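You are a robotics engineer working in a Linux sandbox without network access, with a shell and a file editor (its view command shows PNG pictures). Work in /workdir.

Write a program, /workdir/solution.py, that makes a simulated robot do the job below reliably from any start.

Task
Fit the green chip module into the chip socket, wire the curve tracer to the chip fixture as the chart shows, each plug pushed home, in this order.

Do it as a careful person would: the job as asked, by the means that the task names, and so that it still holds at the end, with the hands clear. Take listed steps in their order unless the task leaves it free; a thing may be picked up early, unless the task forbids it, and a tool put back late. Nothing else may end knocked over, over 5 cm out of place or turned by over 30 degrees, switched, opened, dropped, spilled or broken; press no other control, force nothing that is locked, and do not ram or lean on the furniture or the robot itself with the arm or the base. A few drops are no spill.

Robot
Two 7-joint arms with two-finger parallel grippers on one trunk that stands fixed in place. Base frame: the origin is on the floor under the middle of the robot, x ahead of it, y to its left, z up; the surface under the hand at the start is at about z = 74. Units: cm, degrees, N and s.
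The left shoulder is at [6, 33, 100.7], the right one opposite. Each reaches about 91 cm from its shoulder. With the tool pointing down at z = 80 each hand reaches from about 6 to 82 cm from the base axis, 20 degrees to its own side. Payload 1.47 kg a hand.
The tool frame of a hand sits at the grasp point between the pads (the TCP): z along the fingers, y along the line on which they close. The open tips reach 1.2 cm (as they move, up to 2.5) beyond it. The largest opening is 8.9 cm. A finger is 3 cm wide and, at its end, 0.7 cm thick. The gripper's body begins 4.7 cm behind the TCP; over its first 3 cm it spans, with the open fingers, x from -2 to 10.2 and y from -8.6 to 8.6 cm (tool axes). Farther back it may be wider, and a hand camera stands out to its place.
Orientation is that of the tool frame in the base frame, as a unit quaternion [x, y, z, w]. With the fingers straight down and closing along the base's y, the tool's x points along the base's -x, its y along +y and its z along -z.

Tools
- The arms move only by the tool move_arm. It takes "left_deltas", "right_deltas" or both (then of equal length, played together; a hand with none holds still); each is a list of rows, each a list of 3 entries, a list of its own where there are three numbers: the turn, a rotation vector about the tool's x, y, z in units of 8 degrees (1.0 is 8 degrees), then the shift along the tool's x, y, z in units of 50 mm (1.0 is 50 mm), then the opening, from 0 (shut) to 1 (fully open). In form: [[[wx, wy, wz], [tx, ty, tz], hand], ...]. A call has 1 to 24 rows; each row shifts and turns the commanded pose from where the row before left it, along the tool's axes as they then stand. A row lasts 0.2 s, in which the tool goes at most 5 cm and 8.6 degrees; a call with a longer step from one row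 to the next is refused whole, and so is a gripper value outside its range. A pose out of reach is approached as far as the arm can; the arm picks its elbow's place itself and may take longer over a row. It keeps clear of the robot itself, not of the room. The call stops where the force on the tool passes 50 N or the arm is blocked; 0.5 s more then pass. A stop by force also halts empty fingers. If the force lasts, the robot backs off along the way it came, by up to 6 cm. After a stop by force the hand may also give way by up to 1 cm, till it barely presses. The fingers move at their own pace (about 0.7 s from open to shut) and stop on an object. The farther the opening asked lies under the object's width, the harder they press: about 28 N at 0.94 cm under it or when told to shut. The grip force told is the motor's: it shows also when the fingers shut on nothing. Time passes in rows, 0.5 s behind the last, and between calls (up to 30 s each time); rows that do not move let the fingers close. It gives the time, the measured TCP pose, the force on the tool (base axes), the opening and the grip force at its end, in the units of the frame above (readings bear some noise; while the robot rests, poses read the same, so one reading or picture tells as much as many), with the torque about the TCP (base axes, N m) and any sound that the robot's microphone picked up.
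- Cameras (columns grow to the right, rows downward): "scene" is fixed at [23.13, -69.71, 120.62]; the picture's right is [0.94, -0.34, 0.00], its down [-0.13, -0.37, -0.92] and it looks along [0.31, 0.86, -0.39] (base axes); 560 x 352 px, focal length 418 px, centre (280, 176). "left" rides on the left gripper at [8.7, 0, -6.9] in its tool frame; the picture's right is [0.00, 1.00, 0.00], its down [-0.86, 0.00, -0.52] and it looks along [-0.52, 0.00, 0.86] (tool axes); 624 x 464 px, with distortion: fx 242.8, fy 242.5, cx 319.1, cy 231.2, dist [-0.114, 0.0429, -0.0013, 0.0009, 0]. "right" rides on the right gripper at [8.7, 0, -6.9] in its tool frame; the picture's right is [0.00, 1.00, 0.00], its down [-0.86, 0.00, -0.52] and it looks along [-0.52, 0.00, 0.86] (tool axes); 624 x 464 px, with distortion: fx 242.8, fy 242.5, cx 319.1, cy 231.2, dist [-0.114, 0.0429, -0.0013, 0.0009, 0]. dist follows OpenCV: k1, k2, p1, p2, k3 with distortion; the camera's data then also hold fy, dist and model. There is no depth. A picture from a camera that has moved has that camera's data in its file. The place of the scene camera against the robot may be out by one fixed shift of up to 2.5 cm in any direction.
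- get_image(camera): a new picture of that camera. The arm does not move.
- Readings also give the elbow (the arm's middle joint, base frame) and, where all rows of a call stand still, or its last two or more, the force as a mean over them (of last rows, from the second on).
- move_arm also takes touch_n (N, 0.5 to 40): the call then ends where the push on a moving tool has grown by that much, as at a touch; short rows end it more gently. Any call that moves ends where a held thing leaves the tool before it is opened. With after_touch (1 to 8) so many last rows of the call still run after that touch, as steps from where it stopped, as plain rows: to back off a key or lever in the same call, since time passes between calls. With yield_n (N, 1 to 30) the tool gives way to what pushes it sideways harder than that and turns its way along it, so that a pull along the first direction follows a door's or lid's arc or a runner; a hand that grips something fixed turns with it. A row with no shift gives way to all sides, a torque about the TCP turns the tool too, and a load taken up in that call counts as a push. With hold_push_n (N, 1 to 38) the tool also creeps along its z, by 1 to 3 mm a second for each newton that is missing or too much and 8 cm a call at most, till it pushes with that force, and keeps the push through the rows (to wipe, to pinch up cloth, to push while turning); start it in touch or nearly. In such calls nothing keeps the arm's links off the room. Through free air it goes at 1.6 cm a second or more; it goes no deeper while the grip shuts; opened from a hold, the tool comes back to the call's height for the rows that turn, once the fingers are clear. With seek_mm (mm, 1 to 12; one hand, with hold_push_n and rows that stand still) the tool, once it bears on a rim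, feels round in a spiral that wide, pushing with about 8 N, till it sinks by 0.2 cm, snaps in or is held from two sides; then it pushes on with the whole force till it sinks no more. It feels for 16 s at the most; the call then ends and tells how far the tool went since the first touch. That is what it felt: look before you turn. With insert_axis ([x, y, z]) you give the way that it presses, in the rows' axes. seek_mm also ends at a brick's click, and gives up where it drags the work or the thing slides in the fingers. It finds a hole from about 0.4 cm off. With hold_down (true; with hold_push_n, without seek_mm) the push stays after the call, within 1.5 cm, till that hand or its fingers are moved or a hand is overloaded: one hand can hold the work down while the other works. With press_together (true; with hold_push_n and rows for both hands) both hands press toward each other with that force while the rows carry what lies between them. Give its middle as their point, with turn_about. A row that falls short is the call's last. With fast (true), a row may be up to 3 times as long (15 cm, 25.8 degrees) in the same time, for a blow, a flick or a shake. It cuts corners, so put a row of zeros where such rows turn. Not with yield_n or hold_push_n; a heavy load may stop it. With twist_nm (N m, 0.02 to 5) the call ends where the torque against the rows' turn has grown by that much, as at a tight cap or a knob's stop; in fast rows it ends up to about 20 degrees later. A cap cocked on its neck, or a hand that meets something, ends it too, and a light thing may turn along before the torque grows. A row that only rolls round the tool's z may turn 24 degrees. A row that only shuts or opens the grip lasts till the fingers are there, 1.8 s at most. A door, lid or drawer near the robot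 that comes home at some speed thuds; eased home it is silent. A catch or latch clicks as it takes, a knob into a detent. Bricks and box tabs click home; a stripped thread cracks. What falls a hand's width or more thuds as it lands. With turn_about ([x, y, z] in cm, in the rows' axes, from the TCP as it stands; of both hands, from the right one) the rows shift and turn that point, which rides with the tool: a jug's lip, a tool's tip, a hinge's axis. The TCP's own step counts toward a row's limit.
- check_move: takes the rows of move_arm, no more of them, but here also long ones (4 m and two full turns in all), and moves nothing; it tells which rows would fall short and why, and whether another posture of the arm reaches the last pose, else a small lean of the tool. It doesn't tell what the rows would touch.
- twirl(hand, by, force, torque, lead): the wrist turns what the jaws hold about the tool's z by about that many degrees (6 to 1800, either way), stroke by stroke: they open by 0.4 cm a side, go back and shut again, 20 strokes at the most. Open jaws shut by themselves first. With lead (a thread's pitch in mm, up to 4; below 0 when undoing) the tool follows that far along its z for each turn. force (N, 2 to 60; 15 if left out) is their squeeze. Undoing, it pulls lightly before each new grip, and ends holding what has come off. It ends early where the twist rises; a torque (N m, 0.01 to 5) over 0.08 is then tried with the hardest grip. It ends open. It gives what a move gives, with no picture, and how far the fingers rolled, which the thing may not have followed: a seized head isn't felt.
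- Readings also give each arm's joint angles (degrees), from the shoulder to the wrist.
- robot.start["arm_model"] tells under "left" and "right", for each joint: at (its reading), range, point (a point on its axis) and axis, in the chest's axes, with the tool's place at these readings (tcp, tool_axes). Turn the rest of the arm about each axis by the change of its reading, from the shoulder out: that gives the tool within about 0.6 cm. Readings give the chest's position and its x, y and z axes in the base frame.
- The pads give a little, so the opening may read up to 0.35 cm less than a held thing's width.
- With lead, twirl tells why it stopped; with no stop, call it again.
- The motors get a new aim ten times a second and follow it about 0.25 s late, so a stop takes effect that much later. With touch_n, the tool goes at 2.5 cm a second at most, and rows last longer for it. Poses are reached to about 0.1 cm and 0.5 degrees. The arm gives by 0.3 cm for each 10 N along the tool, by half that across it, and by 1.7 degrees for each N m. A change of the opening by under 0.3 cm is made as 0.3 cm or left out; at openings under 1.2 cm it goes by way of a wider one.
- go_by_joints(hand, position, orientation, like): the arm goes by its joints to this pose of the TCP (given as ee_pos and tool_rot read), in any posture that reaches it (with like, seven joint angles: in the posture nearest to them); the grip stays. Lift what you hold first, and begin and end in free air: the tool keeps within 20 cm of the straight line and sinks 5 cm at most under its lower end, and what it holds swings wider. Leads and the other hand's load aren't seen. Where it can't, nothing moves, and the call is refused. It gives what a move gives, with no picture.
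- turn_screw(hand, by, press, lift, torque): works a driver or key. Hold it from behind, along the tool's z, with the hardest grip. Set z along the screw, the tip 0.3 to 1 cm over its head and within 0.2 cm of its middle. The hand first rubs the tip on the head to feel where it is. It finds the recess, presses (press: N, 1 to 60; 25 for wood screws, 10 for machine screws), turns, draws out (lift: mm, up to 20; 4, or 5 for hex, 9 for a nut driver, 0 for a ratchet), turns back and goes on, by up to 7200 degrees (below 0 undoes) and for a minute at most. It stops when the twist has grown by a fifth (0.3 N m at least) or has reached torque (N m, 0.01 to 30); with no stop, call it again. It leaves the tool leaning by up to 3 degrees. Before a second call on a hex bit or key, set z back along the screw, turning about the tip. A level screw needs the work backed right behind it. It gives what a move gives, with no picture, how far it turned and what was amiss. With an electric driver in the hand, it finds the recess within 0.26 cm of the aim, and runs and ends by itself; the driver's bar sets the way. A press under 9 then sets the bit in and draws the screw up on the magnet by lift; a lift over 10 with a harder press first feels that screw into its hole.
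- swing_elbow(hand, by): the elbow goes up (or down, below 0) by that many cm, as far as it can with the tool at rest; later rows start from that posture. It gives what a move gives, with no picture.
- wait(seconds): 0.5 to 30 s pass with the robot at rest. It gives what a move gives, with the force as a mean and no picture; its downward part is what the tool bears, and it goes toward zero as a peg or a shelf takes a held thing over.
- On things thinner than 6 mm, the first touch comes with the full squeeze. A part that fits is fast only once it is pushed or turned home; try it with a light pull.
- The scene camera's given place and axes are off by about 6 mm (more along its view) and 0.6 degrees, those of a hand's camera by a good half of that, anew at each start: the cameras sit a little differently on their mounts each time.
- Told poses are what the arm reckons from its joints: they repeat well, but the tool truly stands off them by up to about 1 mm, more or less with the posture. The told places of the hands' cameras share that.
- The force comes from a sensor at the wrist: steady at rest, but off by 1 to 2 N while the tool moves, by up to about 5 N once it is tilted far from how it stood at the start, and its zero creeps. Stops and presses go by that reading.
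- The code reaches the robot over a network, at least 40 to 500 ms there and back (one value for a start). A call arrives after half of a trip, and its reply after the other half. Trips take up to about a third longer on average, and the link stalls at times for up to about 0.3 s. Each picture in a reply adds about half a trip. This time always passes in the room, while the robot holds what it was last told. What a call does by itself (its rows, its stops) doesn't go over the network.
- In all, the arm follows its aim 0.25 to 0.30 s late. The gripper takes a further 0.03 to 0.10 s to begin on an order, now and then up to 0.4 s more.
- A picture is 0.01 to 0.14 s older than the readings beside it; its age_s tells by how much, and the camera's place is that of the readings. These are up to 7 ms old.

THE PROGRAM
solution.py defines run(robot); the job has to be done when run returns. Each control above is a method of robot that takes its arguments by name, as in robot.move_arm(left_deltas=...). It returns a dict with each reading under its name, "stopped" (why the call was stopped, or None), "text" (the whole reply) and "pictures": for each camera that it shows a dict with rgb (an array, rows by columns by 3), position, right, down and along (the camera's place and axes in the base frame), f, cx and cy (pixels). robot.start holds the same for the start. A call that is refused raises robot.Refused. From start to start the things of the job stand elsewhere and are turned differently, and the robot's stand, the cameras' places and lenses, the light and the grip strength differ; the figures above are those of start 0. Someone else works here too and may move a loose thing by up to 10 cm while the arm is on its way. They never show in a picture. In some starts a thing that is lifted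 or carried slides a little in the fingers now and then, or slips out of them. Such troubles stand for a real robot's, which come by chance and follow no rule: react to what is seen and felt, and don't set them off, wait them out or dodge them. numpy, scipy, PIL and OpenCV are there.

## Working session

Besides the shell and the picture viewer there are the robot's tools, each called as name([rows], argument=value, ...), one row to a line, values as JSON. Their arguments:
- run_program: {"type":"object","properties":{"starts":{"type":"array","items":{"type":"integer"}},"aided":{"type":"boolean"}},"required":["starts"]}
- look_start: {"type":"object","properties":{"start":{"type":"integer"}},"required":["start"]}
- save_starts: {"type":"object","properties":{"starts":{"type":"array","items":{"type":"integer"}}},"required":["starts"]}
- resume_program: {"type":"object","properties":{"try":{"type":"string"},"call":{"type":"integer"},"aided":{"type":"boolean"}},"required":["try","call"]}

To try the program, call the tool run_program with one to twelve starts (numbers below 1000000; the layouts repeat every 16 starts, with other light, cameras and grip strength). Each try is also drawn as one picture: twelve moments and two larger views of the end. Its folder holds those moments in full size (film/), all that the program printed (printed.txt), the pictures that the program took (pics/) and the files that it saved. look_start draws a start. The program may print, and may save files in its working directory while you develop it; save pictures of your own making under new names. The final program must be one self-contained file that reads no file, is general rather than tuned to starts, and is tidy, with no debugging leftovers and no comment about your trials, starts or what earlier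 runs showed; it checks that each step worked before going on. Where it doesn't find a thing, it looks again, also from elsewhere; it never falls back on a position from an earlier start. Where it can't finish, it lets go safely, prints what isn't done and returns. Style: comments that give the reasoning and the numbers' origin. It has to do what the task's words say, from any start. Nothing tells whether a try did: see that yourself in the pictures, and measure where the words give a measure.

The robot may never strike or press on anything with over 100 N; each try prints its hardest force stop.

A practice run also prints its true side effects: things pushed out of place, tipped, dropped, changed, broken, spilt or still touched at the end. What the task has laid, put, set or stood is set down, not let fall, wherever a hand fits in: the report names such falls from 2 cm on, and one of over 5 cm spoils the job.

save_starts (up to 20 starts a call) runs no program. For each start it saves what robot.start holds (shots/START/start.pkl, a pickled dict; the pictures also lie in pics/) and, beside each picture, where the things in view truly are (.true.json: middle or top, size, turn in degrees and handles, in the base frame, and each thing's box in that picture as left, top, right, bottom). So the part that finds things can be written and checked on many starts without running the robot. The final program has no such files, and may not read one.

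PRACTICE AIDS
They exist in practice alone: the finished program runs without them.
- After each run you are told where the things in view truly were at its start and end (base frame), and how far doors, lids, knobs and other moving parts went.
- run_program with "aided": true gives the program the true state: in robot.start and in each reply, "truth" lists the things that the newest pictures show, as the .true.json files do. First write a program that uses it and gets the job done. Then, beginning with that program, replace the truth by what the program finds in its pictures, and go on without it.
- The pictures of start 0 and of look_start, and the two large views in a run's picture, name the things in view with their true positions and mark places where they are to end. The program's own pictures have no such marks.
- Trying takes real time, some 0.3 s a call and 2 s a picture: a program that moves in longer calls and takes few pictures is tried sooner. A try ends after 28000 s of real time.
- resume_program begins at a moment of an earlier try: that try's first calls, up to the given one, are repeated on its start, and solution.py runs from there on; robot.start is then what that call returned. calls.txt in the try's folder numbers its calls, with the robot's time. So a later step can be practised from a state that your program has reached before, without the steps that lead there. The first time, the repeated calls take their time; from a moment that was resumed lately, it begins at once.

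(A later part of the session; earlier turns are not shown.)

```bash
cd /workdir; cat src/20_boxes.py
```

```text
# ---------------------------------------------------------------- colours
HUES = {"red": 1.0, "yellow": 48.0, "green": 135.0, "blue": 222.0}  # after white balance
COLOURS = ("red", "yellow", "green", "blue", "black")  # the tracer's jacks, left to right


def colour_maps(image, shade=1.0):
    """For each lead colour a map that runs from 0 (not it) to 1 (fully it).

    The plastics are about 0.6 to 0.8 saturated and black reflects a quarter of what the table
    does, so 0.5 falls about where a blurred edge truly lies. `shade` is the local white level.
    """
    hue, saturation, value = cv2.split(cv2.cvtColor(np.ascontiguousarray(image, np.float32),
                                                    cv2.COLOR_RGB2HSV))
    level = value / shade
    strength = np.clip((saturation - 0.1) / 0.48, 0, 1) * np.clip((level - 0.12) / 0.14, 0, 1)
    maps = {name: strength * np.clip((30 - np.abs(wrap(hue - centre))) / 12, 0, 1)
            for name, centre in HUES.items()}
    maps["black"] = np.clip((0.78 - level) / 0.5, 0, 1) * np.clip((0.5 - saturation) / 0.2, 0, 1)
    return maps


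# ---------------------------------------------------------------- the two boxes
RING = 0.88  # outer radius of the ring round a jack


class Box:
    """An instrument with a row of jacks on its front. Its frame starts on the table under the
    middle of that face; x runs into the box, y to the left."""

    def __init__(self, name, jacks, pitch, jack_height, size, ring_colours=None):
        self.name, self.ring_colours = name, ring_colours
        self.offsets = ((jacks - 1) / 2 - np.arange(jacks)) * pitch
        self.jack_height = jack_height
        self.depth, self.length, self.height = size
        self.pose = None  # x, y, yaw
        self.plugged = {}  # jack index -> colour of the plug in it

    @property
    def yaw(self):
        return self.pose[2]

    def point(self, x, y, z):
        local = np.stack(np.broadcast_arrays(x, y, z), -1).astype(float)
        return local @ turn("z", self.yaw).T + at_height(self.pose, TABLE)

    def local(self, points):
        return (np.asarray(points) - at_height(self.pose, TABLE)) @ turn("z", self.yaw)

    def jack(self, index):
        return self.point(0.0, self.offsets[index], self.jack_height)

    def distance(self, points):
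        reach = np.array([self.depth, self.length, self.height]) / 2
        outside = np.abs(self.local(points) - reach * [1, 0, 1]) - reach
        return np.linalg.norm(np.maximum(outside, 0), axis=-1) + np.minimum(outside.max(-1), 0)

    def ring_image(self, image, index):
        """A map in which this jack's ring is bright and the panel round it dark."""
        if self.ring_colours is None:
            return image.min(-1)
        return -image.min(-1)


def search_box(view, box):
    """The pose of the box's row of rings in a picture that faces it, or None."""
    grid = level_patch([62.0, 8.0, TABLE + box.jack_height], 60, 110, 0.2)
    circle = [np.array([0, np.cos(a), np.sin(a)]) for a in np.arange(6) * np.pi / 3]
    on = np.array([view.sample(grid.points + 0.6 * c) for c in circle])
    off = np.array([view.sample(grid.points + 1.2 * c) for c in circle])
    seen = view.sees(grid.points)
    if box.ring_colours is None:
        ring = np.sort(on.min(-1), 0)[1] - np.sort(off.min(-1), 0)[-2]
        scores = [np.clip(ring / 0.25, 0, 1) * seen] * len(box.offsets)
    else:
        ring = np.sort(off.min(-1), 0)[1] - np.sort(on.min(-1), 0)[-2]
        tint = colour_maps(on.mean(0), np.maximum(off.mean((0, -1)), 0.2))
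        scores = [np.clip(ring / 0.12, 0, 1) * np.clip(2 * tint[c], 0, 1) * seen
                  for c in box.ring_colours]
    scores = [cv2.GaussianBlur(cv2.dilate(s.astype(np.float32), disc(3)), (0, 0), 0.8)
              for s in scores]
    best = (0.0, None)
    for yaw in np.arange(-25, 25.1, 1.0):
        total = 0
        for score, offset in zip(scores, box.offsets):
            shift = heading(yaw + 90)[:2] * offset / grid.step
            total = total + cv2.warpAffine(score, np.c_[np.eye(2), -shift], score.shape[::-1])
        col, row, value = peak(total / len(scores))
        if value > best[0]:
            best = (value, np.array([*grid.point(col, row)[:2], yaw]))
    return best[1] if best[0] > 0.45 else None


def find_rings(view, box, reach=0.7):
    """[(jack index, pixel)] of the free rings seen within `reach` of where they are expected."""
    step = 0.04
    across = heading(box.yaw + 90)
    template = Patch([0, 0, 0], across, UP, 2.5, 2.5, step)
    radius = np.hypot(template.u, template.v)
    inner, outer = (radius > 0.42) & (radius < RING), (radius >= RING) & (radius < 1.25)
    kernel = (inner / inner.sum() - outer / outer.sum()).astype(np.float32)
    found = []
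    for index in set(range(len(box.offsets))) - set(box.plugged):
        patch = Patch(box.jack(index), across, UP, 2.5 + 2 * reach, 2.5 + 2 * reach, step)
        image = box.ring_image(view.sample(patch.points), index)
        response = cv2.matchTemplate(image, kernel, cv2.TM_CCORR)
        col, row, contrast = peak(response)
        if not (0.5 < col < response.shape[1] - 1.5 and 0.5 < row < response.shape[0] - 1.5):
            continue
        window = np.s_[round(row):round(row) + len(kernel), round(col):round(col) + len(kernel)]
        used = inner | outer
        likeness = np.corrcoef(image[window][used], inner[used])[0, 1] if contrast > 0.05 else 0
        if likeness > 0.7 and view.sees(patch.points)[window][radius < 1.1].all():
            centre = patch.point(col + template.half[0], row + template.half[1])
            found.append((index, view.project(centre)))
    return found


def ring_errors(view, box, rings):
    """How far the rings lie from where the box's pose puts them, in units of 0.3 pixels."""
    indices, pixels = zip(*rings)
    return (view.project(box.jack(list(indices))) - pixels).ravel() / 0.3


def relocate_box(view, box):
    """Brings the box's pose up to date from a picture. True if the rings in it agreed."""
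    before = box.pose.copy()
    for reach in (0.6, 1.5):
        rings = find_rings(view, box, reach)
        if not rings:
            continue

        def errors(pose):
            box.pose = pose
            # The old pose only steadies what few rings leave open, the yaw above all.
            return np.r_[ring_errors(view, box, rings), (pose - before) / [1.0, 1.0, 0.7]]

        fit = least_squares(errors, before, loss="soft_l1", f_scale=2.0)
        box.pose = fit.x
        if np.percentile(np.abs(fit.fun[:-3]), 75) < 6:
            return True
        box.pose = before
    return False


# ---------------------------------------------------------------- camera calibration
FINGERTIP = np.array([1.5, 0.0, 2.22])  # the shut fingers' edge nearest the camera, tool frame


def finger_outline(views):
    """Mask and tip pixel of the shut fingers: what stays black while the background changes."""
    light = np.max([v.image.mean(-1) for v in views], 0)
    _, labels = cv2.connectedComponents((light < 0.42).astype(np.uint8), connectivity=4)
    mask = labels == labels[330, round(views[0].centre[0])]
    mask = cv2.morphologyEx(mask.astype(np.uint8), cv2.MORPH_OPEN, np.ones((9, 15), np.uint8))
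    top = np.flatnonzero(mask.any(1))[0]
    middle = round(np.flatnonzero(mask[top + 8]).mean())

    def edge(profile):
        """Where a profile that starts on the finger has risen half way to the background."""
        half = (profile[:3].mean() + np.median(profile[-5:])) / 2
        i = np.argmax(profile > half)
        return i - (profile[i] - half) / (profile[i] - profile[i - 1])

    across = light[top + 4:top + 14].mean(0)
    beside = np.r_[middle - 9:middle - 4, middle + 5:middle + 10]  # the pads leave a notch between
    column = middle + (edge(across[middle:middle + 22]) - edge(across[middle:middle - 22:-1])) / 2
    row = top + 8 - edge(light[top + 8:top - 10:-1][:, beside].mean(1))
    return mask, np.array([column, row])


def calibrate(views, box, tip_point, tip_pixel):
    """Fits the camera's mount and the box's pose to the rings in several pictures.

    The rings from different places fix how the camera is turned; the fingertip (`tip_point`, as
    it stood in the first picture) and the rings' height fix where it sits. The priors are the
    stated spread of the mounts, 0.35 cm and 0.35 degrees. Returns the median miss in pixels.
    """
    mount = views[0].mount
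    for reach in (1.0, 0.5):
        seen = [(v, find_rings(v, box, reach)) for v in views]
        seen = [(v, rings) for v, rings in seen if len(rings) >= 2]
        if len(seen) < 2:
            return np.inf

        def errors(x):
            mount[:], box.pose = x[:6], x[6:9]
            parts = []
            for (view, rings), slack in zip(seen, x[9:].reshape(-1, 3)):
                # The arm truly stands up to 0.1 cm off its reading, differently in each pose.
                view.mount = mount + np.r_[slack, 0, 0, 0]
                parts.append(ring_errors(view, box, rings))
                view.mount = mount
            return np.concatenate(parts + [(views[0].project(tip_point) - tip_pixel) / 0.5,
                                           x[:3] / 0.35, x[3:6] / np.radians(0.35), x[9:] / 0.03])

        fit = least_squares(errors, np.r_[mount, box.pose, np.zeros(3 * len(seen))],
                            loss="soft_l1", f_scale=2.0, x_scale="jac")
        errors(fit.x)
    return 0.3 * np.median(np.abs(fit.fun[:2 * sum(len(rings) for _, rings in seen)]))


def make_boxes():
    """Measured on the equipment: jack count, pitch and height; depth, length and height."""
    return (Box("curve tracer", 5, 4.2, 4.13, (10.3, 23.8, 7.8), COLOURS),
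            Box("chip fixture", 8, 3.3, 4.29, (10.2, 27.5, 8.2)))
```

```bash
cd /workdir; cat src/30_things.py
```

```text
# ---------------------------------------------------------------- things on the table
BARREL = 1.2  # a plug: 1.5 pin, 3.0 barrel of this diameter, 1.0 strain relief
AXIS = TABLE + BARREL / 2
CHIP = np.array([3.4, 2.6, 1.6])  # the module's green body
SOCKET = np.array([4.25, 3.45, 0.6])  # the socket's rim, outside
SOCKET_BACK = 3.8  # its middle, behind the fixture's face


def local_white(image, step, size):
    """The white level round each cell, with everything narrower than `size` closed over."""
    level = cv2.GaussianBlur(image.max(-1), (0, 0), 0.1 / step)
    cells = round(size / step) | 1
    return np.maximum(cv2.morphologyEx(level, cv2.MORPH_CLOSE, np.ones((cells, cells))), 0.3)


def block(x0, x1, y0, y1, step=0.1):
    x, y = np.meshgrid(np.linspace(x0, x1, max(2, round((x1 - x0) / step) + 1)),
                       np.linspace(y0, y1, max(2, round((y1 - y0) / step) + 1)))
    return np.c_[x.ravel(), y.ravel()]


def both_sides(x0, x1, y0, y1):
    return np.r_[block(x0, x1, y0, y1), block(x0, x1, -y1, -y0)]


def border(half, near, far):
    """Points in a band from `near` to `far` outside a rectangle (negative: inside)."""
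    (a, b), keep = half, 0.3
    return np.r_[both_sides(keep - a, a - keep, b + near, b + far),
                 both_sides(keep - b, b - keep, a + near, a + far)[:, ::-1]]


def spread(pose, shifts, turns):
    """Poses (x, y, yaw) on a grid round one."""
    return np.stack(np.meshgrid(shifts, shifts, turns), -1).reshape(-1, 3) + pose


class TopView:
    """A picture laid flat on a level plane, sorted into colours, with hidden parts left out."""

    def __init__(self, view, boxes, middle, size, step=0.1):
        self.view, self.patch = view, level_patch(middle, *size, step)
        self.image = view.sample(self.patch.points)
        self.seen = view.sees(self.patch.points)
        for box in boxes:
            x, y, z = np.meshgrid([-0.2, box.depth + 30], np.array([-1, 1]) * (box.length / 2 + 0.2),
                                  [0, box.height + 0.1])
            self.hide(box.point(x, y, z).reshape(-1, 3))
            for index in box.plugged:
                x, y, z = np.meshgrid([0, -4.2], box.offsets[index] + np.array([-0.9, 0.9]),
                                      box.jack_height + np.array([-0.8, 0.8]))
                self.hide(box.point(x, y, z).reshape(-1, 3))
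        shade = local_white(self.image, step, 2.6)
        self.maps = {name: m * self.seen for name, m in colour_maps(self.image, shade).items()}
        busy = np.max(list(self.maps.values()), 0)
        self.bare = (self.seen & (busy < 0.45) & (self.image.min(-1) > 0.3)).astype(np.float32)

    def hide(self, corners):
        eye = self.view.origin
        scale = (eye[2] - self.patch.middle[2]) / np.maximum(eye[2] - corners[:, 2], 0.5)
        cells = self.patch.cell(eye + (corners - eye) * scale[:, None])
        covered = np.zeros(self.seen.shape, np.uint8)
        cv2.fillConvexPoly(covered, cv2.convexHull(np.round(cells).astype(np.int32)), 1)
        self.seen &= covered == 0

    def means(self, values, points, poses):
        """For each pose (x, y, yaw), the mean of a map over points given in that pose's frame."""
        poses = np.atleast_2d(poses)
        spin = np.exp(1j * np.radians(poses[:, 2:]))
        spots = (points @ [1, 1j]) * spin + (poses[:, :2] - self.patch.middle[:2]) @ [[1], [1j]]
        cells = np.stack([spots.real, spots.imag], -1) / self.patch.step + self.patch.half
        return cv2.remap(values, cells.astype(np.float32), None, cv2.INTER_LINEAR).mean(1)

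    def fit(self, terms, poses):
        """The pose near the given ones where a shape, [(map, points, weight)], fits best."""
        for shift, angle in ((0.12, 4.0), (0.05, 1.5), (0.02, 0.5), (0, 0)):
            scores = sum(w * self.means(values, points, poses) for values, points, w in terms)
            best = poses[np.argmax(scores)]
            poses = spread(best, np.arange(-2, 3) * shift, np.arange(-2, 3) * angle)
        return best, scores.max()

    def blobs(self, values, diameter, level):
        """Middles of the places where a disc of this diameter is filled to this level."""
        kernel = disc(diameter / self.patch.step).astype(np.float32)
        filled = cv2.filter2D(values, -1, kernel / kernel.sum())
        inside = (filled > level).astype(np.uint8)
        _, _, stats, middles = cv2.connectedComponentsWithStats(inside)
        return [self.patch.point(*middle) for stat, middle in zip(stats[1:], middles[1:])
                if stat[cv2.CC_STAT_AREA] * self.patch.step ** 2 < 14]

    def slant(self, pose):
        """How far an upright centimetre is spread along and across a thing at this pose."""
        sight = (at_height(pose, self.patch.middle[2]) - self.view.origin) @ turn("z", pose[2])
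        return np.abs(sight[:2] / sight[2])


def find_plugs(top, colour):
    """Poses of the loose plugs of a colour, best first: the barrel's middle, the pin's heading."""
    own, found = top.maps[colour], []
    for middle in top.blobs(own, 0.9, 0.72):
        poses = spread([*middle[:2], 0], [-0.8, -0.4, 0, 0.4, 0.8], np.arange(0, 360, 12))
        half = np.array([1.5, 0.6])
        for _ in range(2):
            a, b = half
            pose, score = top.fit([(own, block(0.1 - a, a - 0.1, 0.05 - b, b - 0.05, 0.15), 1.0),
                                   (own, both_sides(-1.3, 1.3, b + 0.05, b + 0.45), -0.7),
                                   (own, block(a + 0.1, a + 0.9, -0.5, 0.5), -0.5),  # the bare pin
                                   (own, both_sides(-a - 0.9, -a - 0.1, 0.45, 0.7), -0.3),
                                   (own, block(-a - 1.5, -a - 0.2, -0.1, 0.1), 0.4)], poses)
            along, across = top.slant(pose)
            half, poses = np.array([1.5 + 0.45 * along, 0.6 * np.hypot(1, across)]), pose[None]
        on_table = top.means(top.bare, border(half, 0.5, 2.0), pose)[0] > 0.3
        if score > 0.8 and on_table and all(np.hypot(*(pose - p)[:2]) > 1 for _, p in found):
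            found.append((score, pose))
    return [pose for _, pose in sorted(found, key=lambda item: -item[0])]


def plug_in_jack(view, box, index, colour):
    """How far the barrel of the plug in a jack stands out from the panel; None without a plug."""
    patch = level_patch(box.jack(index) - 2 * heading(box.yaw), 8, 5, 0.05, box.yaw)
    own = colour_maps(view.sample(patch.points), 0.8)[colour]
    x, y = patch.u[0] - 2, np.abs(patch.v[:, 0])
    if own[y < 0.3][:, (x > -2.6) & (x < -0.6)].mean() < 0.6:
        return None
    # The barrel ends where the colour no longer reaches the sides of the strain relief.
    width = own[y < 0.9].sum(0) * patch.step
    return -x[(x < -2) & (width < 0.8 * np.median(width[(x > -2.4) & (x < -1)]))].max(initial=-6)


def follow_cord(top, colour, plug):
    """Poses a centimetre apart along the cord behind a plug, each heading back toward it."""
    pose = np.r_[plug[:2] - 2.0 * heading(plug[2])[:2], plug[2]]
    line, path = block(-2.2, -0.3, -0.1, 0.1), []
    for _ in range(50):
        poses = spread(pose, [0], np.arange(-50, 51, 5))
        # Looking 2 cm ahead, and a liking for straight on, carry the search across other cords.
        cover = top.means(top.maps[colour], line, poses)
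        best = np.argmax(cover - np.abs(poses[:, 2] - pose[2]) / 500)
        if cover[best] < 0.25:
            break
        pose = poses[best] - np.r_[heading(poses[best, 2])[:2], 0]
        path.append(pose)
    return path


def find_chip(top):
    """The module's pose (yaw along its long side) in a top view at half its height, or None."""
    maps = colour_maps(top.image, local_white(top.image, top.patch.step, 6.0))
    green, black = np.clip(1.6 * maps["green"], 0, 1) * top.seen, maps["black"] * top.seen
    body = cv2.morphologyEx(np.clip(green + black, 0, 1), cv2.MORPH_CLOSE, disc(0.6 / top.patch.step))
    best = (1.1, None)
    for middle in top.blobs(body, 2.2, 0.8):
        # Its upper face appears displaced away from the camera: a black chip between green ends.
        sight = middle - top.view.origin
        lid = np.r_[sight[:2] * 0.6 * CHIP[2] / -sight[2], 0]
        for yaw in range(0, 180, 30):
            pose, shifts = np.array([*middle[:2], yaw]), np.arange(-2, 3) * 0.3
            for _ in range(2):
                half = (CHIP[:2] + CHIP[2] * top.slant(pose)) / 2
                inside, outside = border(half, -0.3, 0), border(half, 0, 0.3)
                pose, fit = top.fit([(body, inside, 0.6), (green, inside, 0.4), (green, outside, -0.7),
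                                     (body, outside, -0.3)], spread(pose, shifts, [-10, 0, 10]))
                shifts = [0]
            ends = min(top.means(green, block(1.2 * end, 1.5 * end, -0.9, 0.9), pose + lid)[0] for end in (-1, 1))
            chip = top.means(black, block(-0.8, 0.8, -0.6, 0.6), pose + lid)[0]
            score = fit + min(ends, 0.4) + min(chip, 0.4)
            if score > best[0]:
                best = (score, pose)
    return best[1]


def find_socket(view, fixture):
    """The socket's pose from above: a rectangle in the navy top that has no blue in it."""
    middle = fixture.point(SOCKET_BACK, 0, fixture.height + SOCKET[2] / 2)
    top = TopView(view, [], middle, (12, 12), 0.04)
    tint = (top.image[..., 2] - top.image[..., 0]) / (top.image[..., 2] + 0.05)
    plain = np.clip((0.42 - tint) / 0.3, 0, 1) * np.clip((0.6 - top.image[..., 2]) / 0.2, 0, 1)
    start = np.array([*middle[:2], fixture.yaw])
    half = (SOCKET[:2] + SOCKET[2] * top.slant(start)) / 2
    pose, score = top.fit([(plain, border(half, -0.3, 0), 1.0), (plain, border(half, 0, 0.3), -1.0)],
                          spread(start, np.arange(-4, 5) * 0.2, [0]))
    return pose if score > 0.35 else None


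# ---------------------------------------------------------------- the chart
def chart_row(values, patch):
    """The two dots (cells) of the chart's line in one colour, or None."""
    small, large = (np.hypot(*np.mgrid[-14:15, -14:15]) * patch.step < r for r in (0.7, 1.6))
    halo = large & (np.hypot(*np.mgrid[-14:15, -14:15]) * patch.step > 1.2)
    roundness = cv2.filter2D(values, -1, (small / small.sum() - halo / halo.sum()).astype(np.float32))
    dots = np.argwhere((roundness > 0.45) & (roundness == cv2.dilate(roundness, disc(11))))[:, ::-1]
    thick, best = cv2.dilate(values, disc(5)), (0.75, None)
    for left in dots:
        for right in dots:
            run, rise = (right - left) * patch.step
            if 14 < run < 27 and abs(rise) < 0.25 * run:
                cols, rows = np.round(np.linspace(left, right, 40)).astype(int).T
                beside = values[np.clip(rows + [[-7], [7]], 0, len(values) - 1), cols]
                score = (np.percentile(thick[rows, cols], 15) - beside.mean(1).max()
                         + min(roundness[left[1], left[0]], roundness[right[1], right[0]]))
                if score > best[0]:
                    best = (score, np.array([left, right], float))
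    return best[1]


def read_chart(view, face_view, fixture):
    """[(colour, fixture jack index)] in the chart's order from the top, or None.

    Each row is a line in the lead's colour, from the tracer's jack of that colour to a digit.
    The fixture's jacks are numbered in the same type, so its face supplies the samples.
    """
    # The chart leans back by some 35 degrees, about 23 cm behind the fixture's face.
    patch = Patch(fixture.point(23, -5, 12), heading(-90), turn("y", 35) @ -UP, 80, 44, 0.12)
    image = view.sample(patch.points)
    shade = local_white(image, patch.step, 3.2)
    rows = {name: chart_row(values * view.sees(patch.points), patch)
            for name, values in colour_maps(image, shade).items()}
    if any(row is None for row in rows.values()):
        return None
    order = sorted(rows, key=lambda name: rows[name][1, 1])
    down = (rows[order[-1]][1] - rows[order[0]][1]) / (len(order) - 1)
    ink, likeness = 1 - image.mean(-1) / shade, []
    for name in order:
        left, right = rows[name]
        # On the sheet a digit is 0.245 of the line's length past its end and rows are 0.172 of
        # it apart. Cut out at this scale, it is as large as those on the fixture at 0.05 cm.
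        axes = np.c_[(right - left) / 240, down / 0.172 / 240]
        corner = right + 0.245 * (right - left) - axes @ [28, 28]
        digit = cv2.warpAffine(ink, np.c_[axes, corner], (57, 57),
                               flags=cv2.INTER_CUBIC | cv2.WARP_INVERSE_MAP)
        likeness.append([])
        for offset in fixture.offsets:
            sample = Patch(fixture.point(0, offset, fixture.jack_height + 2.1),
                           heading(fixture.yaw - 90), -UP, 1.7, 2.0, 0.05)
            sample = cv2.GaussianBlur(face_view.sample(sample.points).min(-1), (0, 0), 1.0)
            likeness[-1].append(cv2.matchTemplate(digit, sample, cv2.TM_CCOEFF_NORMED).max())
    likeness = np.array(likeness)
    _, jacks = linear_sum_assignment(-likeness)
    if (jacks != likeness.argmax(1)).any() or likeness.max(1).min() < 0.75:
        return None
    return list(zip(order, jacks.tolist()))
```

```bash
cd /workdir; cat src/40_hand.py
```

```text
# ---------------------------------------------------------------- a hand
FULL_OPENING = 8.89
# Two postures for a heading of 0. With the elbow out the last joint has room on the arm's own
# side; with the elbow forward the first joint has room to reach across.
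ELBOW_OUT = [86.0, -51.0, -59.0, 138.5, -43.0, 78.0, -129.0]
ELBOW_FORWARD = [30.0, 15.0, 0.0, 105.0, 0.0, 65.0, -150.0]


class Stuck(Exception):
    """A step could not be done."""


def finger_reach(opening):
    """How far the tips stand beyond the TCP; they swing back as they open."""
    return float(np.interp(opening, [2.6, 4.0, 6.0, FULL_OPENING], [2.48, 2.39, 2.08, 1.2]))


def gripper_points(opening):
    """Points on the gripper's outline in the tool frame, measured on side views of it."""
    tip, pad = finger_reach(opening), opening / 2
    knuckle = np.array([5.2 + 0.42 * opening, -3.65 - 0.3 * opening])
    points = [(x, pad + y, z) for x in (-1.5, 0, 1.5)
              for y, z in ((0, tip), (0.7, tip), (1.35, tip - 1), (1.35, -1))]
    points += [(x, y, z) for x in (-0.8, 0.8) for y, z in np.linspace([pad + 1.35, -1.2], knuckle, 6)]
    points += [(x, y, -4.7) for x in (-2.3, 2.6) for y in (0, 2.6, 5.2)]  # the body
    points += [(-3.1, 5.2, -9), (3.3, 5.2, -9), (-5.7, 1.8, -7.8)]
    points += [(7.0, 2.2, -7.7), (9.6, 2.2, -6.0), (10.8, 2.2, -8.0)]  # the camera
    points = np.array(points)
    return np.r_[points, points * [1, -1, 1]]


class Hand:
    """One arm with its gripper and camera. A pose is (position, yaw, pitch, roll), see tool()."""

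    def __init__(self, robot, readings, name):
        self.robot, self.readings, self.name = robot, readings, name
        self.side = 1 if name == "left" else -1
        self.opening = min(self.width, FULL_OPENING)
        self.mount = np.zeros(6)
        self.fingers = None  # where the shut fingers are in the picture

    @property
    def position(self):
        return np.array(self.readings[self.name + "_ee_pos"], float)

    @property
    def axes(self):
        return Rotation.from_quat(self.readings[self.name + "_tool_rot"]).as_matrix()

    @property
    def force(self):
        return np.array(self.readings[self.name + "_contact_force"], float)

    @property
    def width(self):
        return self.readings[self.name + "_gripper_width"]

    @property
    def last_joint(self):
        return self.readings[self.name + "_joint angles"][6]

    @property
    def angles(self):
        """Yaw, pitch and roll. The last joint reads about -150 at a yaw of 0, and counts turns."""
        yaw, roll, pitch = Rotation.from_matrix(self.axes @ DOWN).as_euler("ZXY", degrees=True)
        return np.array([self.side * wrap(self.side * yaw, self.last_joint + 150 - 180), -pitch, roll])

    def path(self, poses, speed=4.5, swing=7.0):
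        """(position, angles) from here through the poses, at most `speed` cm and `swing` degrees
        apart. A pose without angles keeps those before it. Turns keep off the last joint's stop."""
        path = [np.r_[self.position, self.angles]]
        for position, *angles in poses:
            if angles:
                angles = [self.side * wrap(self.side * angles[0], -50), *angles[1:], 0, 0][:3]
            goal = np.r_[position, angles or path[-1][3:]]
            change = goal - path[-1]
            count = np.ceil(max(np.linalg.norm(change[:3]) / speed, np.linalg.norm(change[3:]) / swing, 1))
            path += list(np.linspace(path[-1], goal, int(count) + 1)[1:])
        return [(pose[:3], pose[3:]) for pose in path]

    def rows(self, poses, *steps):
        path = [(position, tool(*angles)) for position, angles in self.path(poses, *steps)]
        return [[(Rotation.from_matrix(axes.T @ next_axes).as_rotvec(degrees=True) / 8).tolist(),
                 (axes.T @ (there - here) / 5).tolist(), self.opening / FULL_OPENING]
                for (here, axes), (there, next_axes) in zip(path, path[1:])]

    def reaches(self, *poses):
        rows = self.rows(poses, 40, 40)[:24]
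        return "fall short" not in self.robot.check_move(**{self.name + "_deltas": rows})["text"]

    def play(self, rows, **options):
        """Runs rows, 24 to a call. False if the robot stopped them."""
        for first in range(0, len(rows), 24):
            part = {self.name + "_deltas": rows[first:first + 24]}
            self.readings.update(self.robot.move_arm(**part, **options))
            if self.readings["stopped"]:
                return False
        return True

    def move(self, *poses, speed=4.5, touch=None):
        """Goes through the poses, stopping at a push of `touch` newtons. True if it arrived."""
        options = {} if touch is None else {"touch_n": touch}
        return (self.play(self.rows(poses, speed), **options)
                and "out of reach" not in self.readings["text"])

    def shift(self, by, speed=4.5, touch=None):
        """Moves by this much without turning. It adds to whatever the arm is pushing with."""
        return self.move((self.position + by,), speed=speed, touch=touch)

    def press(self, direction, force):
        """From a touch, pushes on until about this force. The arm gives some 0.3 cm for 10 N."""
        for _ in range(5):
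            lacking = force + self.force @ direction
            if lacking < 4 or not self.shift(min(lacking / 60, 0.5) * direction, speed=0.25):
                break

    def hold(self, rows=1, **options):
        return self.play([[[0, 0, 0], [0, 0, 0], self.opening / FULL_OPENING]] * rows, **options)

    def grip(self, opening):
        self.opening = opening
        self.hold()

    def unwind(self, position, *angles, like=ELBOW_OUT):
        """Goes to a pose in free air by the joints, into a chosen posture. True if it could."""
        try:
            self.readings.update(self.robot.go_by_joints(
                hand=self.name, position=[float(v) for v in position], like=like,
                orientation=Rotation.from_matrix(tool(*angles)).as_quat().tolist()))
        except self.robot.Refused:
            return False
        return True

    def heard(self, sound):
        return sound in self.readings["text"].partition("heard:")[2]

    def look(self):
        view = View(self.robot.get_image(camera=self.name)["pictures"][self.name], self.mount)
        if self.fingers is not None:
            self.mask(view)
        return view

    def mask(self, view):
        # At the fingers a centimetre is 22 pixels; below row 385 come the knuckles and the body.
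        wider = np.ones((7, 7 + 2 * round(12 * self.width)), np.uint8)
        view.clear = 1 - cv2.dilate(self.fingers, wider).astype(np.float32)
        view.clear[385:] = 0
```

```bash
cd /workdir; sed -n 1,350p src/50_job.py
```

```text
# ---------------------------------------------------------------- the job
TRAVEL = 87.0  # TCP height at which the fingertips clear the boxes and the fitted module
GRIP_BACK = 0.6  # the TCP behind the barrel's middle: the pads then stop 0.6 short of the panel
PIN_TIP = 3.0  # the pin's tip ahead of the barrel's middle
PIN = 1.5
CORD = 49.0
STIFFNESS = 20.0  # N per cm of push asked, arm and pads together
TUG = 6.0  # N: more than a lead drags with, less than pulls a plug out or moves a box


class Grasp:
    """A way to take hold. `square` grasps are exact enough to fit the thing without setting it down."""

    def __init__(self, cost, position, angles, opening, square=False, along=0.0):
        self.cost, self.position, self.angles = cost, position, angles
        self.opening, self.square, self.along = opening, square, along
        self.twist = 0.0  # the hand's heading against the thing's


class Job:
    def __init__(self, robot):
        readings = dict(robot.start)
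        self.hands = self.left, self.right = [Hand(robot, readings, n) for n in ("left", "right")]
        self.boxes = self.tracer, self.fixture = make_boxes()
        self.wiring = None
        self.failed = []  # grasps that came to nothing, so that they are not simply repeated
        self.phantoms = []  # what looked like a plug from afar and was none

    # ------------------------------------------------------------ getting about
    def hand_at(self, box):
        return self.left if box is self.tracer else self.right

    def box_at(self, hand):
        return self.tracer if hand is self.left else self.fixture

    def other(self, hand):
        return self.right if hand is self.left else self.left

    def make_way(self, hand, position):
        """Moves the other hand 30 cm aside of where this one is going."""
        other = self.other(hand)
        lacking = 30 - hand.side * (position[1] - other.position[1])
        if lacking > 1:
            aside = at_height(other.position - [0, hand.side * lacking, 0], max(other.position[2], 95))
            other.move((at_height(other.position, aside[2]),), (aside,))

    def travel(self, hand, position, *angles, alone=True):
        """Up, across and down to a pose. True if the hand arrived."""
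        if alone:
            self.make_way(hand, position)
        height = max(TRAVEL, position[2])
        poses = [(at_height(hand.position, TRAVEL),)] if hand.position[2] < TRAVEL - 1 else []
        poses += [(at_height(position, height), *angles)]
        poses += [(position,)] if position[2] < height else []
        if hand.move(*poses):
            return True
        # Falling short without a stop means that this posture has run into a joint's end.
        return (not hand.readings["stopped"] and height > 94 and hand.unwind(position, *angles))

    def lookout_place(self, hand, offset=(0, 0)):
        return self.box_at(hand).point(offset[0] - 11, offset[1] + 8 * hand.side, 25.5)

    def lookout(self, hand, offset=(0, 0)):
        """A picture from 32 cm above the hand's half of the table in front of the boxes."""
        position = self.lookout_place(hand, offset)
        hand.opening = min(hand.opening, 2.2)
        if np.linalg.norm(hand.position - position) > 1.5 or abs(hand.angles[0]) > 3:
            self.travel(hand, position, 0)
        return hand.look()

    def limber(self, hand, *poses):
        """Changes the arm's posture, high up, unless it can follow these poses as it stands."""
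        for like in (ELBOW_OUT, ELBOW_FORWARD):
            if hand.reaches(*poses):
                return True
            note("limber", like[0], hand.readings[hand.name + "_joint angles"])
            self.travel(hand, self.lookout_place(hand), 0)
            hand.unwind(self.lookout_place(hand), 0, like=like)
        return hand.reaches(*poses)

    def table_view(self, view, height=AXIS):
        return TopView(view, self.boxes, at_height(view.origin + [8, 0, 0], height), (48, 64))

    def search(self, hand):
        """Pictures from ever more places, for as long as the caller wants another."""
        other = self.other(hand)
        for viewer, offset in ((hand, (0, 0)), (hand, (3, 17 * hand.side)), (hand, (-4, -18 * hand.side)),
                               (other, (0, 0)), (hand, (14, 19 * hand.side)), (hand, (-8, 8 * hand.side)),
                               (other, (3, 17 * other.side)), (other, (14, 19 * other.side))):
            yield self.lookout(viewer, offset)

    def clearance(self, position, angles, opening):
        """How far the gripper would stay from the boxes, the chart and the plugs in their jacks."""
        points = position + gripper_points(opening) @ tool(*angles).T
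        gaps = [box.distance(points) for box in self.boxes]
        # The chart's foot is 12.5 cm behind the tracer's face, and it leans away.
        gaps.append(12.0 + 0.5 * (points[:, 2] - TABLE) - self.tracer.local(points)[:, 0])
        module = np.abs(self.fixture.local(points) - [SOCKET_BACK, 0, 0]) - [2.2, 1.8, 10.2]
        gaps.append(module.max(1))
        for box in self.boxes:
            for index in box.plugged:
                column = np.abs(box.local(points) - [-2.3, box.offsets[index], 0])
                gaps.append((column - [2.3, 0.7, box.jack_height + 0.7]).max(1))
        return np.min(gaps)

    # ------------------------------------------------------------ first look
    def get_bearings(self):
        """Finds both boxes, calibrates both hand cameras on them and reads the chart."""
        for hand, y in ((self.right, -14.0), (self.left, 26.0)):
            hand.grip(0)
            hand.unwind([36.0, y, 96.0], 0, 35)
        faces = {box: self.locate(self.hand_at(box), box) for box in self.boxes}
        for x, y, z in ((-6, -8, 33), (-3, -16, 31), (-9, 0, 35), (0, -10, 29)):
            self.travel(self.right, self.fixture.point(x, y, z), 0, 45)
            self.wiring = read_chart(self.right.look(), faces[self.fixture], self.fixture)
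            if self.wiring:
                print("Chart:", ", ".join(f"{c} to jack {j + 1}" for c, j in self.wiring))
                return
        raise Stuck("the chart could not be read")

    def locate(self, hand, box):
        """Finds a box and calibrates the hand's camera. Returns a near view of the box's face."""
        start = hand.position
        for offset in ((0, 0, 0), (4, -12, 0), (4, 10, 0), (10, 0, -3), (-4, 0, 4)):
            if any(offset):
                self.travel(hand, start + offset, 0, 35)
            views, tip = [hand.look()], hand.position + hand.axes @ FINGERTIP
            box.pose = search_box(views[0], box)
            if box.pose is None:
                continue
            for x, y, z, pitch in ((-8.5, 0, 14, 35), (-7.5, 5 * hand.side, 13, 0), (-11, 8 * hand.side, 25.5, 0)):
                self.travel(hand, box.point(x, y, z), 0, pitch)
                views.append(hand.look())
            hand.fingers, tip_pixel = finger_outline(views)
            for view in views:
                hand.mask(view)
            miss = calibrate(views, box, tip, tip_pixel)
            note(box.name, box.pose, "mount", hand.mount[:3], np.degrees(hand.mount[3:]), "miss", miss)
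            if miss < 0.5 and len(find_rings(views[1], box)) == len(box.offsets):
                return views[1]
            hand.mount[:] = 0
        raise Stuck(f"the {box.name} was not found")

    # ------------------------------------------------------------ handling in general
    def choose(self, grasps):
        """The cheapest grasp that has room, or None."""
        def cost(grasp):
            return grasp.cost + 1.5 * sum(np.linalg.norm(grasp.position - old.position) < 0.6
                                          and abs(wrap(grasp.angles[0] - old.angles[0])) < 20
                                          for old in self.failed)

        for grasp in sorted(grasps, key=cost):
            if self.clearance(grasp.position, grasp.angles, grasp.opening) > 0.3:
                return grasp
        return None

    def take(self, hand, grasp, widths):
        """Goes down and shuts the fingers. True if they hold something of the expected width."""
        hand.opening = grasp.opening
        if self.travel(hand, grasp.position + 2.4 * UP, *grasp.angles):
            hand.shift(grasp.position + 1.6 * UP - hand.position)
            hand.shift(grasp.position - hand.position, speed=0.4, touch=4)
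        short = np.linalg.norm(hand.position - grasp.position)
        if short < 0.45:
            hand.grip(0)
            note("took", grasp.position, grasp.angles, "short %.2f width %.2f" % (short, hand.width))
            if widths[0] <= hand.width <= widths[1]:
                grasp.square &= hand.position[2] - grasp.position[2] < 0.2
                grasp.position = hand.position
                return True
            hand.grip(grasp.opening)
        self.failed.append(grasp)
        return False

    def set_down(self, hand, grasp, position, *angles):
        """Carries what the hand holds to a place on the table, low if there is room, and lets go.
        A cord that holds it back ends the way early. True if it got there."""
        low = grasp.position[2]
        for height in (low + 3.5, max(TRAVEL - 1, hand.position[2])):
            poses = (at_height(hand.position, height),), (at_height(position, height), *angles)
            if min(self.clearance(*pose, 1.2) for pose in hand.path(poses, 1.5)) > 0.25:
                break
        self.make_way(hand, position)
        arrived = hand.move(*poses, touch=TUG)
        while self.clearance(at_height(hand.position, low), hand.angles, grasp.opening) < 0.2:
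            if not hand.shift(-2 * heading(self.tracer.yaw), touch=TUG):
                break
        hand.shift((low + 1.2 - hand.position[2]) * UP)
        hand.shift((low - 0.1 - hand.position[2]) * UP, speed=0.4, touch=3)
        hand.grip(grasp.opening)
        return arrived

    def free_spot(self, top, pose, hand, beyond=-np.inf, anchor=None):
        """The nearest bare place for a plug, pointing outward: off the boxes and the table's edge,
        not shaded (see shaded()) and within its cord's length of the anchor."""
        poses = spread([*pose[:2], 90 * hand.side], np.arange(-30, 30.1, 1.2), [0])
        points = np.c_[poses[:, :2], np.full(len(poses), AXIS)]
        bulky = cv2.morphologyEx((1 - top.bare) * top.seen, cv2.MORPH_OPEN, disc(0.8 / top.patch.step))
        cost = np.linalg.norm(poses[:, :2] - pose[:2], axis=1)
        cost += 400 * (1 - top.means(top.bare, block(-3, 3.5, -2.3, 2.3, 0.2), poses))
        cost += 40 * (1 - top.means(top.bare, block(-6, 6, -4.5, 4.5, 0.4), poses))
        cost += 100 * top.means(bulky, block(-14, -4, -2, 2, 0.4), poses)  # plugs that its cord would cover
        cost += 100 * (np.min([box.distance(points) for box in self.boxes], 0) < 7.5)
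        cost += 100 * (np.abs(self.tracer.local(points)[:, 0] + 14) > 10)  # the table ends at -27
        cost += 40 * self.shaded(hand, points, beyond + 1.5)
        if anchor is not None:
            cost += 10 * np.maximum(np.linalg.norm(points - anchor, axis=1) - (CORD - 3), 0)
        return poses[np.argmin(cost)]

    def shaded(self, hand, points, beyond):
        """Whether cords may come to hang over these places. They hang inward of `beyond` (along
        the hand's box, outward) and have come down to the table within 18 cm of its face."""
        local = self.box_at(hand).local(points)
        return (hand.side * local[..., 1] < beyond) & (local[..., 0] > -18)

    def rake(self, hand, points):
        """Draws a thing away from a box with the shut fingers, by the first point they can reach."""
        for point in points:
            box = min(self.boxes, key=lambda b: b.distance(point))
            gap = box.distance(point)
            out = np.array([box.distance(point + 0.1 * axis) - gap for axis in np.eye(3)]) * [1, 1, 0]
            out /= np.linalg.norm(out) + 1e-9
            for roll in range(20, 46, 5):
                angles = (bearing(out) - 90 * hand.side, 0, -roll * hand.side)
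                # The lowest edge of the slanted fingertips comes down between box and thing.
                edge = at_height(point + out * (max(gap - 1.7, 1.5) - gap), TABLE + 0.08)
                position = edge - tool(*angles) @ [0, 0.7 * hand.side, finger_reach(0)]
                if gap > 0.6 and self.clearance(position, angles, 0) > 0.2:
                    note("rake", point, "gap", gap, angles)
                    hand.opening = 0
                    self.travel(hand, position + 2 * UP, *angles)
                    hand.shift(position - hand.position, touch=4)
                    hand.shift(out * (6.2 - box.distance(edge + UP)), speed=0.5, touch=12)
                    hand.shift(1.5 * UP - 0.5 * out)
                    return True
        return False

    # ------------------------------------------------------------ the chip module
    def chip_grasps(self, top, pose):
        clutter = 1 - top.bare
        cv2.fillConvexPoly(clutter, np.round(top.patch.cell(
            block(-2.2, 2.2, -1.6, 1.6, 9)[[0, 1, 3, 2]] @ turn("z", pose[2]).T[:2] + at_height(pose, 0)
        )).astype(np.int32), 0)
        for twist in range(0, 360, 15):
            yaw, askew = pose[2] + twist, twist % 90 != 0
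            width = np.abs(heading(twist)[:2]) @ CHIP[1::-1]
            opening = width + 1.2
            # The tips stay 0.8 above the module's foot, to clear the socket's rim (and any cord).
            position = at_height(pose, TABLE + 0.8 + finger_reach(width))
            touched = top.means(clutter, both_sides(-1.5, 1.5, width / 2 + 0.3, opening / 2 + 0.8),
                                [*pose[:2], yaw])[0]
            cost = (3 * askew + 0.5 * (twist % 180 != 0) + 4 * touched
                    + abs(wrap(-yaw, -10) - 80) / 150)
            yield Grasp(cost, position, (yaw, 0, 0), opening, not askew, twist)

    def hover(self, hand, pose, yaw, height, lift=0.0):
        """A fine top view of a thing from just above, where the fingers do not yet hide it."""
        self.travel(hand, at_height(pose, TRAVEL + lift) + lift / 4 * heading(yaw), yaw, 0, 0)
        return TopView(hand.look(), self.boxes, at_height(pose, height), (28, 28), 0.06)

    def chip_seated(self):
        """Looks down on the socket. True if the module sits in it, squarely and at full depth."""
        middle = self.fixture.point(SOCKET_BACK, 0, self.fixture.height + CHIP[2] / 2)
        self.travel(self.right, at_height(middle, 95), self.fixture.yaw)
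        view = self.right.look()
        top = TopView(view, [], at_height(middle, middle[2] + CHIP[2] / 2), (12, 12), 0.05)
        green, start = top.maps["green"], [*middle[:2], self.fixture.yaw]
        pose, score = top.fit([(green, border(CHIP[:2] / 2, -0.3, 0), 1.0),
                               (green, border(CHIP[:2] / 2, 0.3, 0.6), -1.0)],
                              spread(start, np.arange(-3, 4) * 0.2, [0]))
        note("chip seated?", score, pose - start)
        return score > 0.3 and np.hypot(*(pose - start)[:2]) < 0.5, view

    def fit_chip(self):
        hand, middle = self.right, TABLE + CHIP[2] / 2
        for _ in range(8):
            seated, view = self.chip_seated()
            if seated:
                return
            socket = find_socket(view, self.fixture)
            socket = self.fixture.point(SOCKET_BACK, 0, 0) if socket is None else at_height(socket, 0)
            for view in self.search(hand):
                wide = self.table_view(view, middle)
                pose = find_chip(wide)
                if pose is not None:
                    break
            else:
                raise Stuck("the chip module was not found")
            grasp = self.choose(self.chip_grasps(wide, pose))
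            yaw = grasp.angles[0] if grasp else -90
            self.limber(hand, (at_height(pose, TRAVEL), yaw), (at_height(pose, 77),), (at_height(pose, TRAVEL),),
                        (at_height(socket, TRAVEL), self.fixture.yaw - (grasp.along % 180 if grasp else 0)))
            top = self.hover(hand, pose, yaw, middle, 2)
            pose = find_chip(top)
            note("chip", pose, "socket", self.fixture.local(socket))
            if pose is None:
                continue
            grasp = self.choose(self.chip_grasps(top, pose))
            if grasp is None:
                self.rake(hand, [at_height(pose, middle)])
            elif not grasp.square:
                if self.take(hand, grasp, (2.3, 4.5)):
                    self.set_down(hand, grasp, self.free_spot(wide, pose, hand), -60)
            elif self.take(hand, grasp, np.array([-0.3, 0.15]) + grasp.opening - 1.2):
                self.seat_chip(hand, grasp, socket)
        raise Stuck("the chip module is not in its socket")

    def seat_chip(self, hand, grasp, socket):
        width = hand.width
        seat = at_height(socket, grasp.position[2] + self.fixture.height)
        yaw = self.fixture.yaw - grasp.along % 180
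        above = seat[2] + 2.0
        hand.move((at_height(hand.position, above),), (at_height(seat, above), yaw), speed=3)
        if abs(hand.width - width) > 0.3:
            return
        hand.move((seat + 1.3 * UP, yaw))
        hand.shift(seat + 0.9 * UP - hand.position)
        hand.shift(seat - 0.2 * UP - hand.position, speed=0.25, touch=3)
        note("chip touch", hand.position - seat)
        if hand.position[2] > seat[2] + 0.25:
            hand.hold(4, hold_push_n=8, seek_mm=5)
            note("chip seek", hand.position - seat)
        if hand.position[2] > seat[2] + 0.25:
            hand.shift(2 * UP)
            self.set_down(hand, grasp, grasp.position, *grasp.angles)
            return
        # Let go, then press it home with the shut fingertips on its top.
        hand.shift(max(hand.force[2], 0) / 33 * UP)
        hand.grip(grasp.opening)
        hand.shift(2.5 * UP)
        hand.grip(0)
        hand.shift(-2.5 * UP, speed=0.3, touch=4)
        hand.press(-UP, 30)
        note("chip pressed", hand.position - seat, hand.force)

    # ------------------------------------------------------------ the leads
    def clutter(self, top, colour, pose):
        """Maps of what is not this plug: cords and all, and things too thick to reach over."""
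        local = (top.patch.points - at_height(pose, 0)) @ turn("z", pose[2])
        own = (np.abs(local[..., 1]) < 0.85) & (np.abs(local[..., 0]) < 3.4)
        other = np.max([m * ~own if name in (colour, "black") else m for name, m in top.maps.items()], 0)
        other = cv2.morphologyEx((other > 0.55).astype(np.float32), cv2.MORPH_OPEN, np.ones((2, 2)))
        return other, cv2.morphologyEx(other, cv2.MORPH_OPEN, disc(0.8 / top.patch.step))

    def plug_grasps(self, hand, top, colour, pose):
        """All ways to pinch the plug: square on the barrel, awkwardly on it, or by its cord."""
        anything, thick = self.clutter(top, colour, pose)

        def covered(values, points, at=pose):
            return top.means(values, points, at)[0]
```

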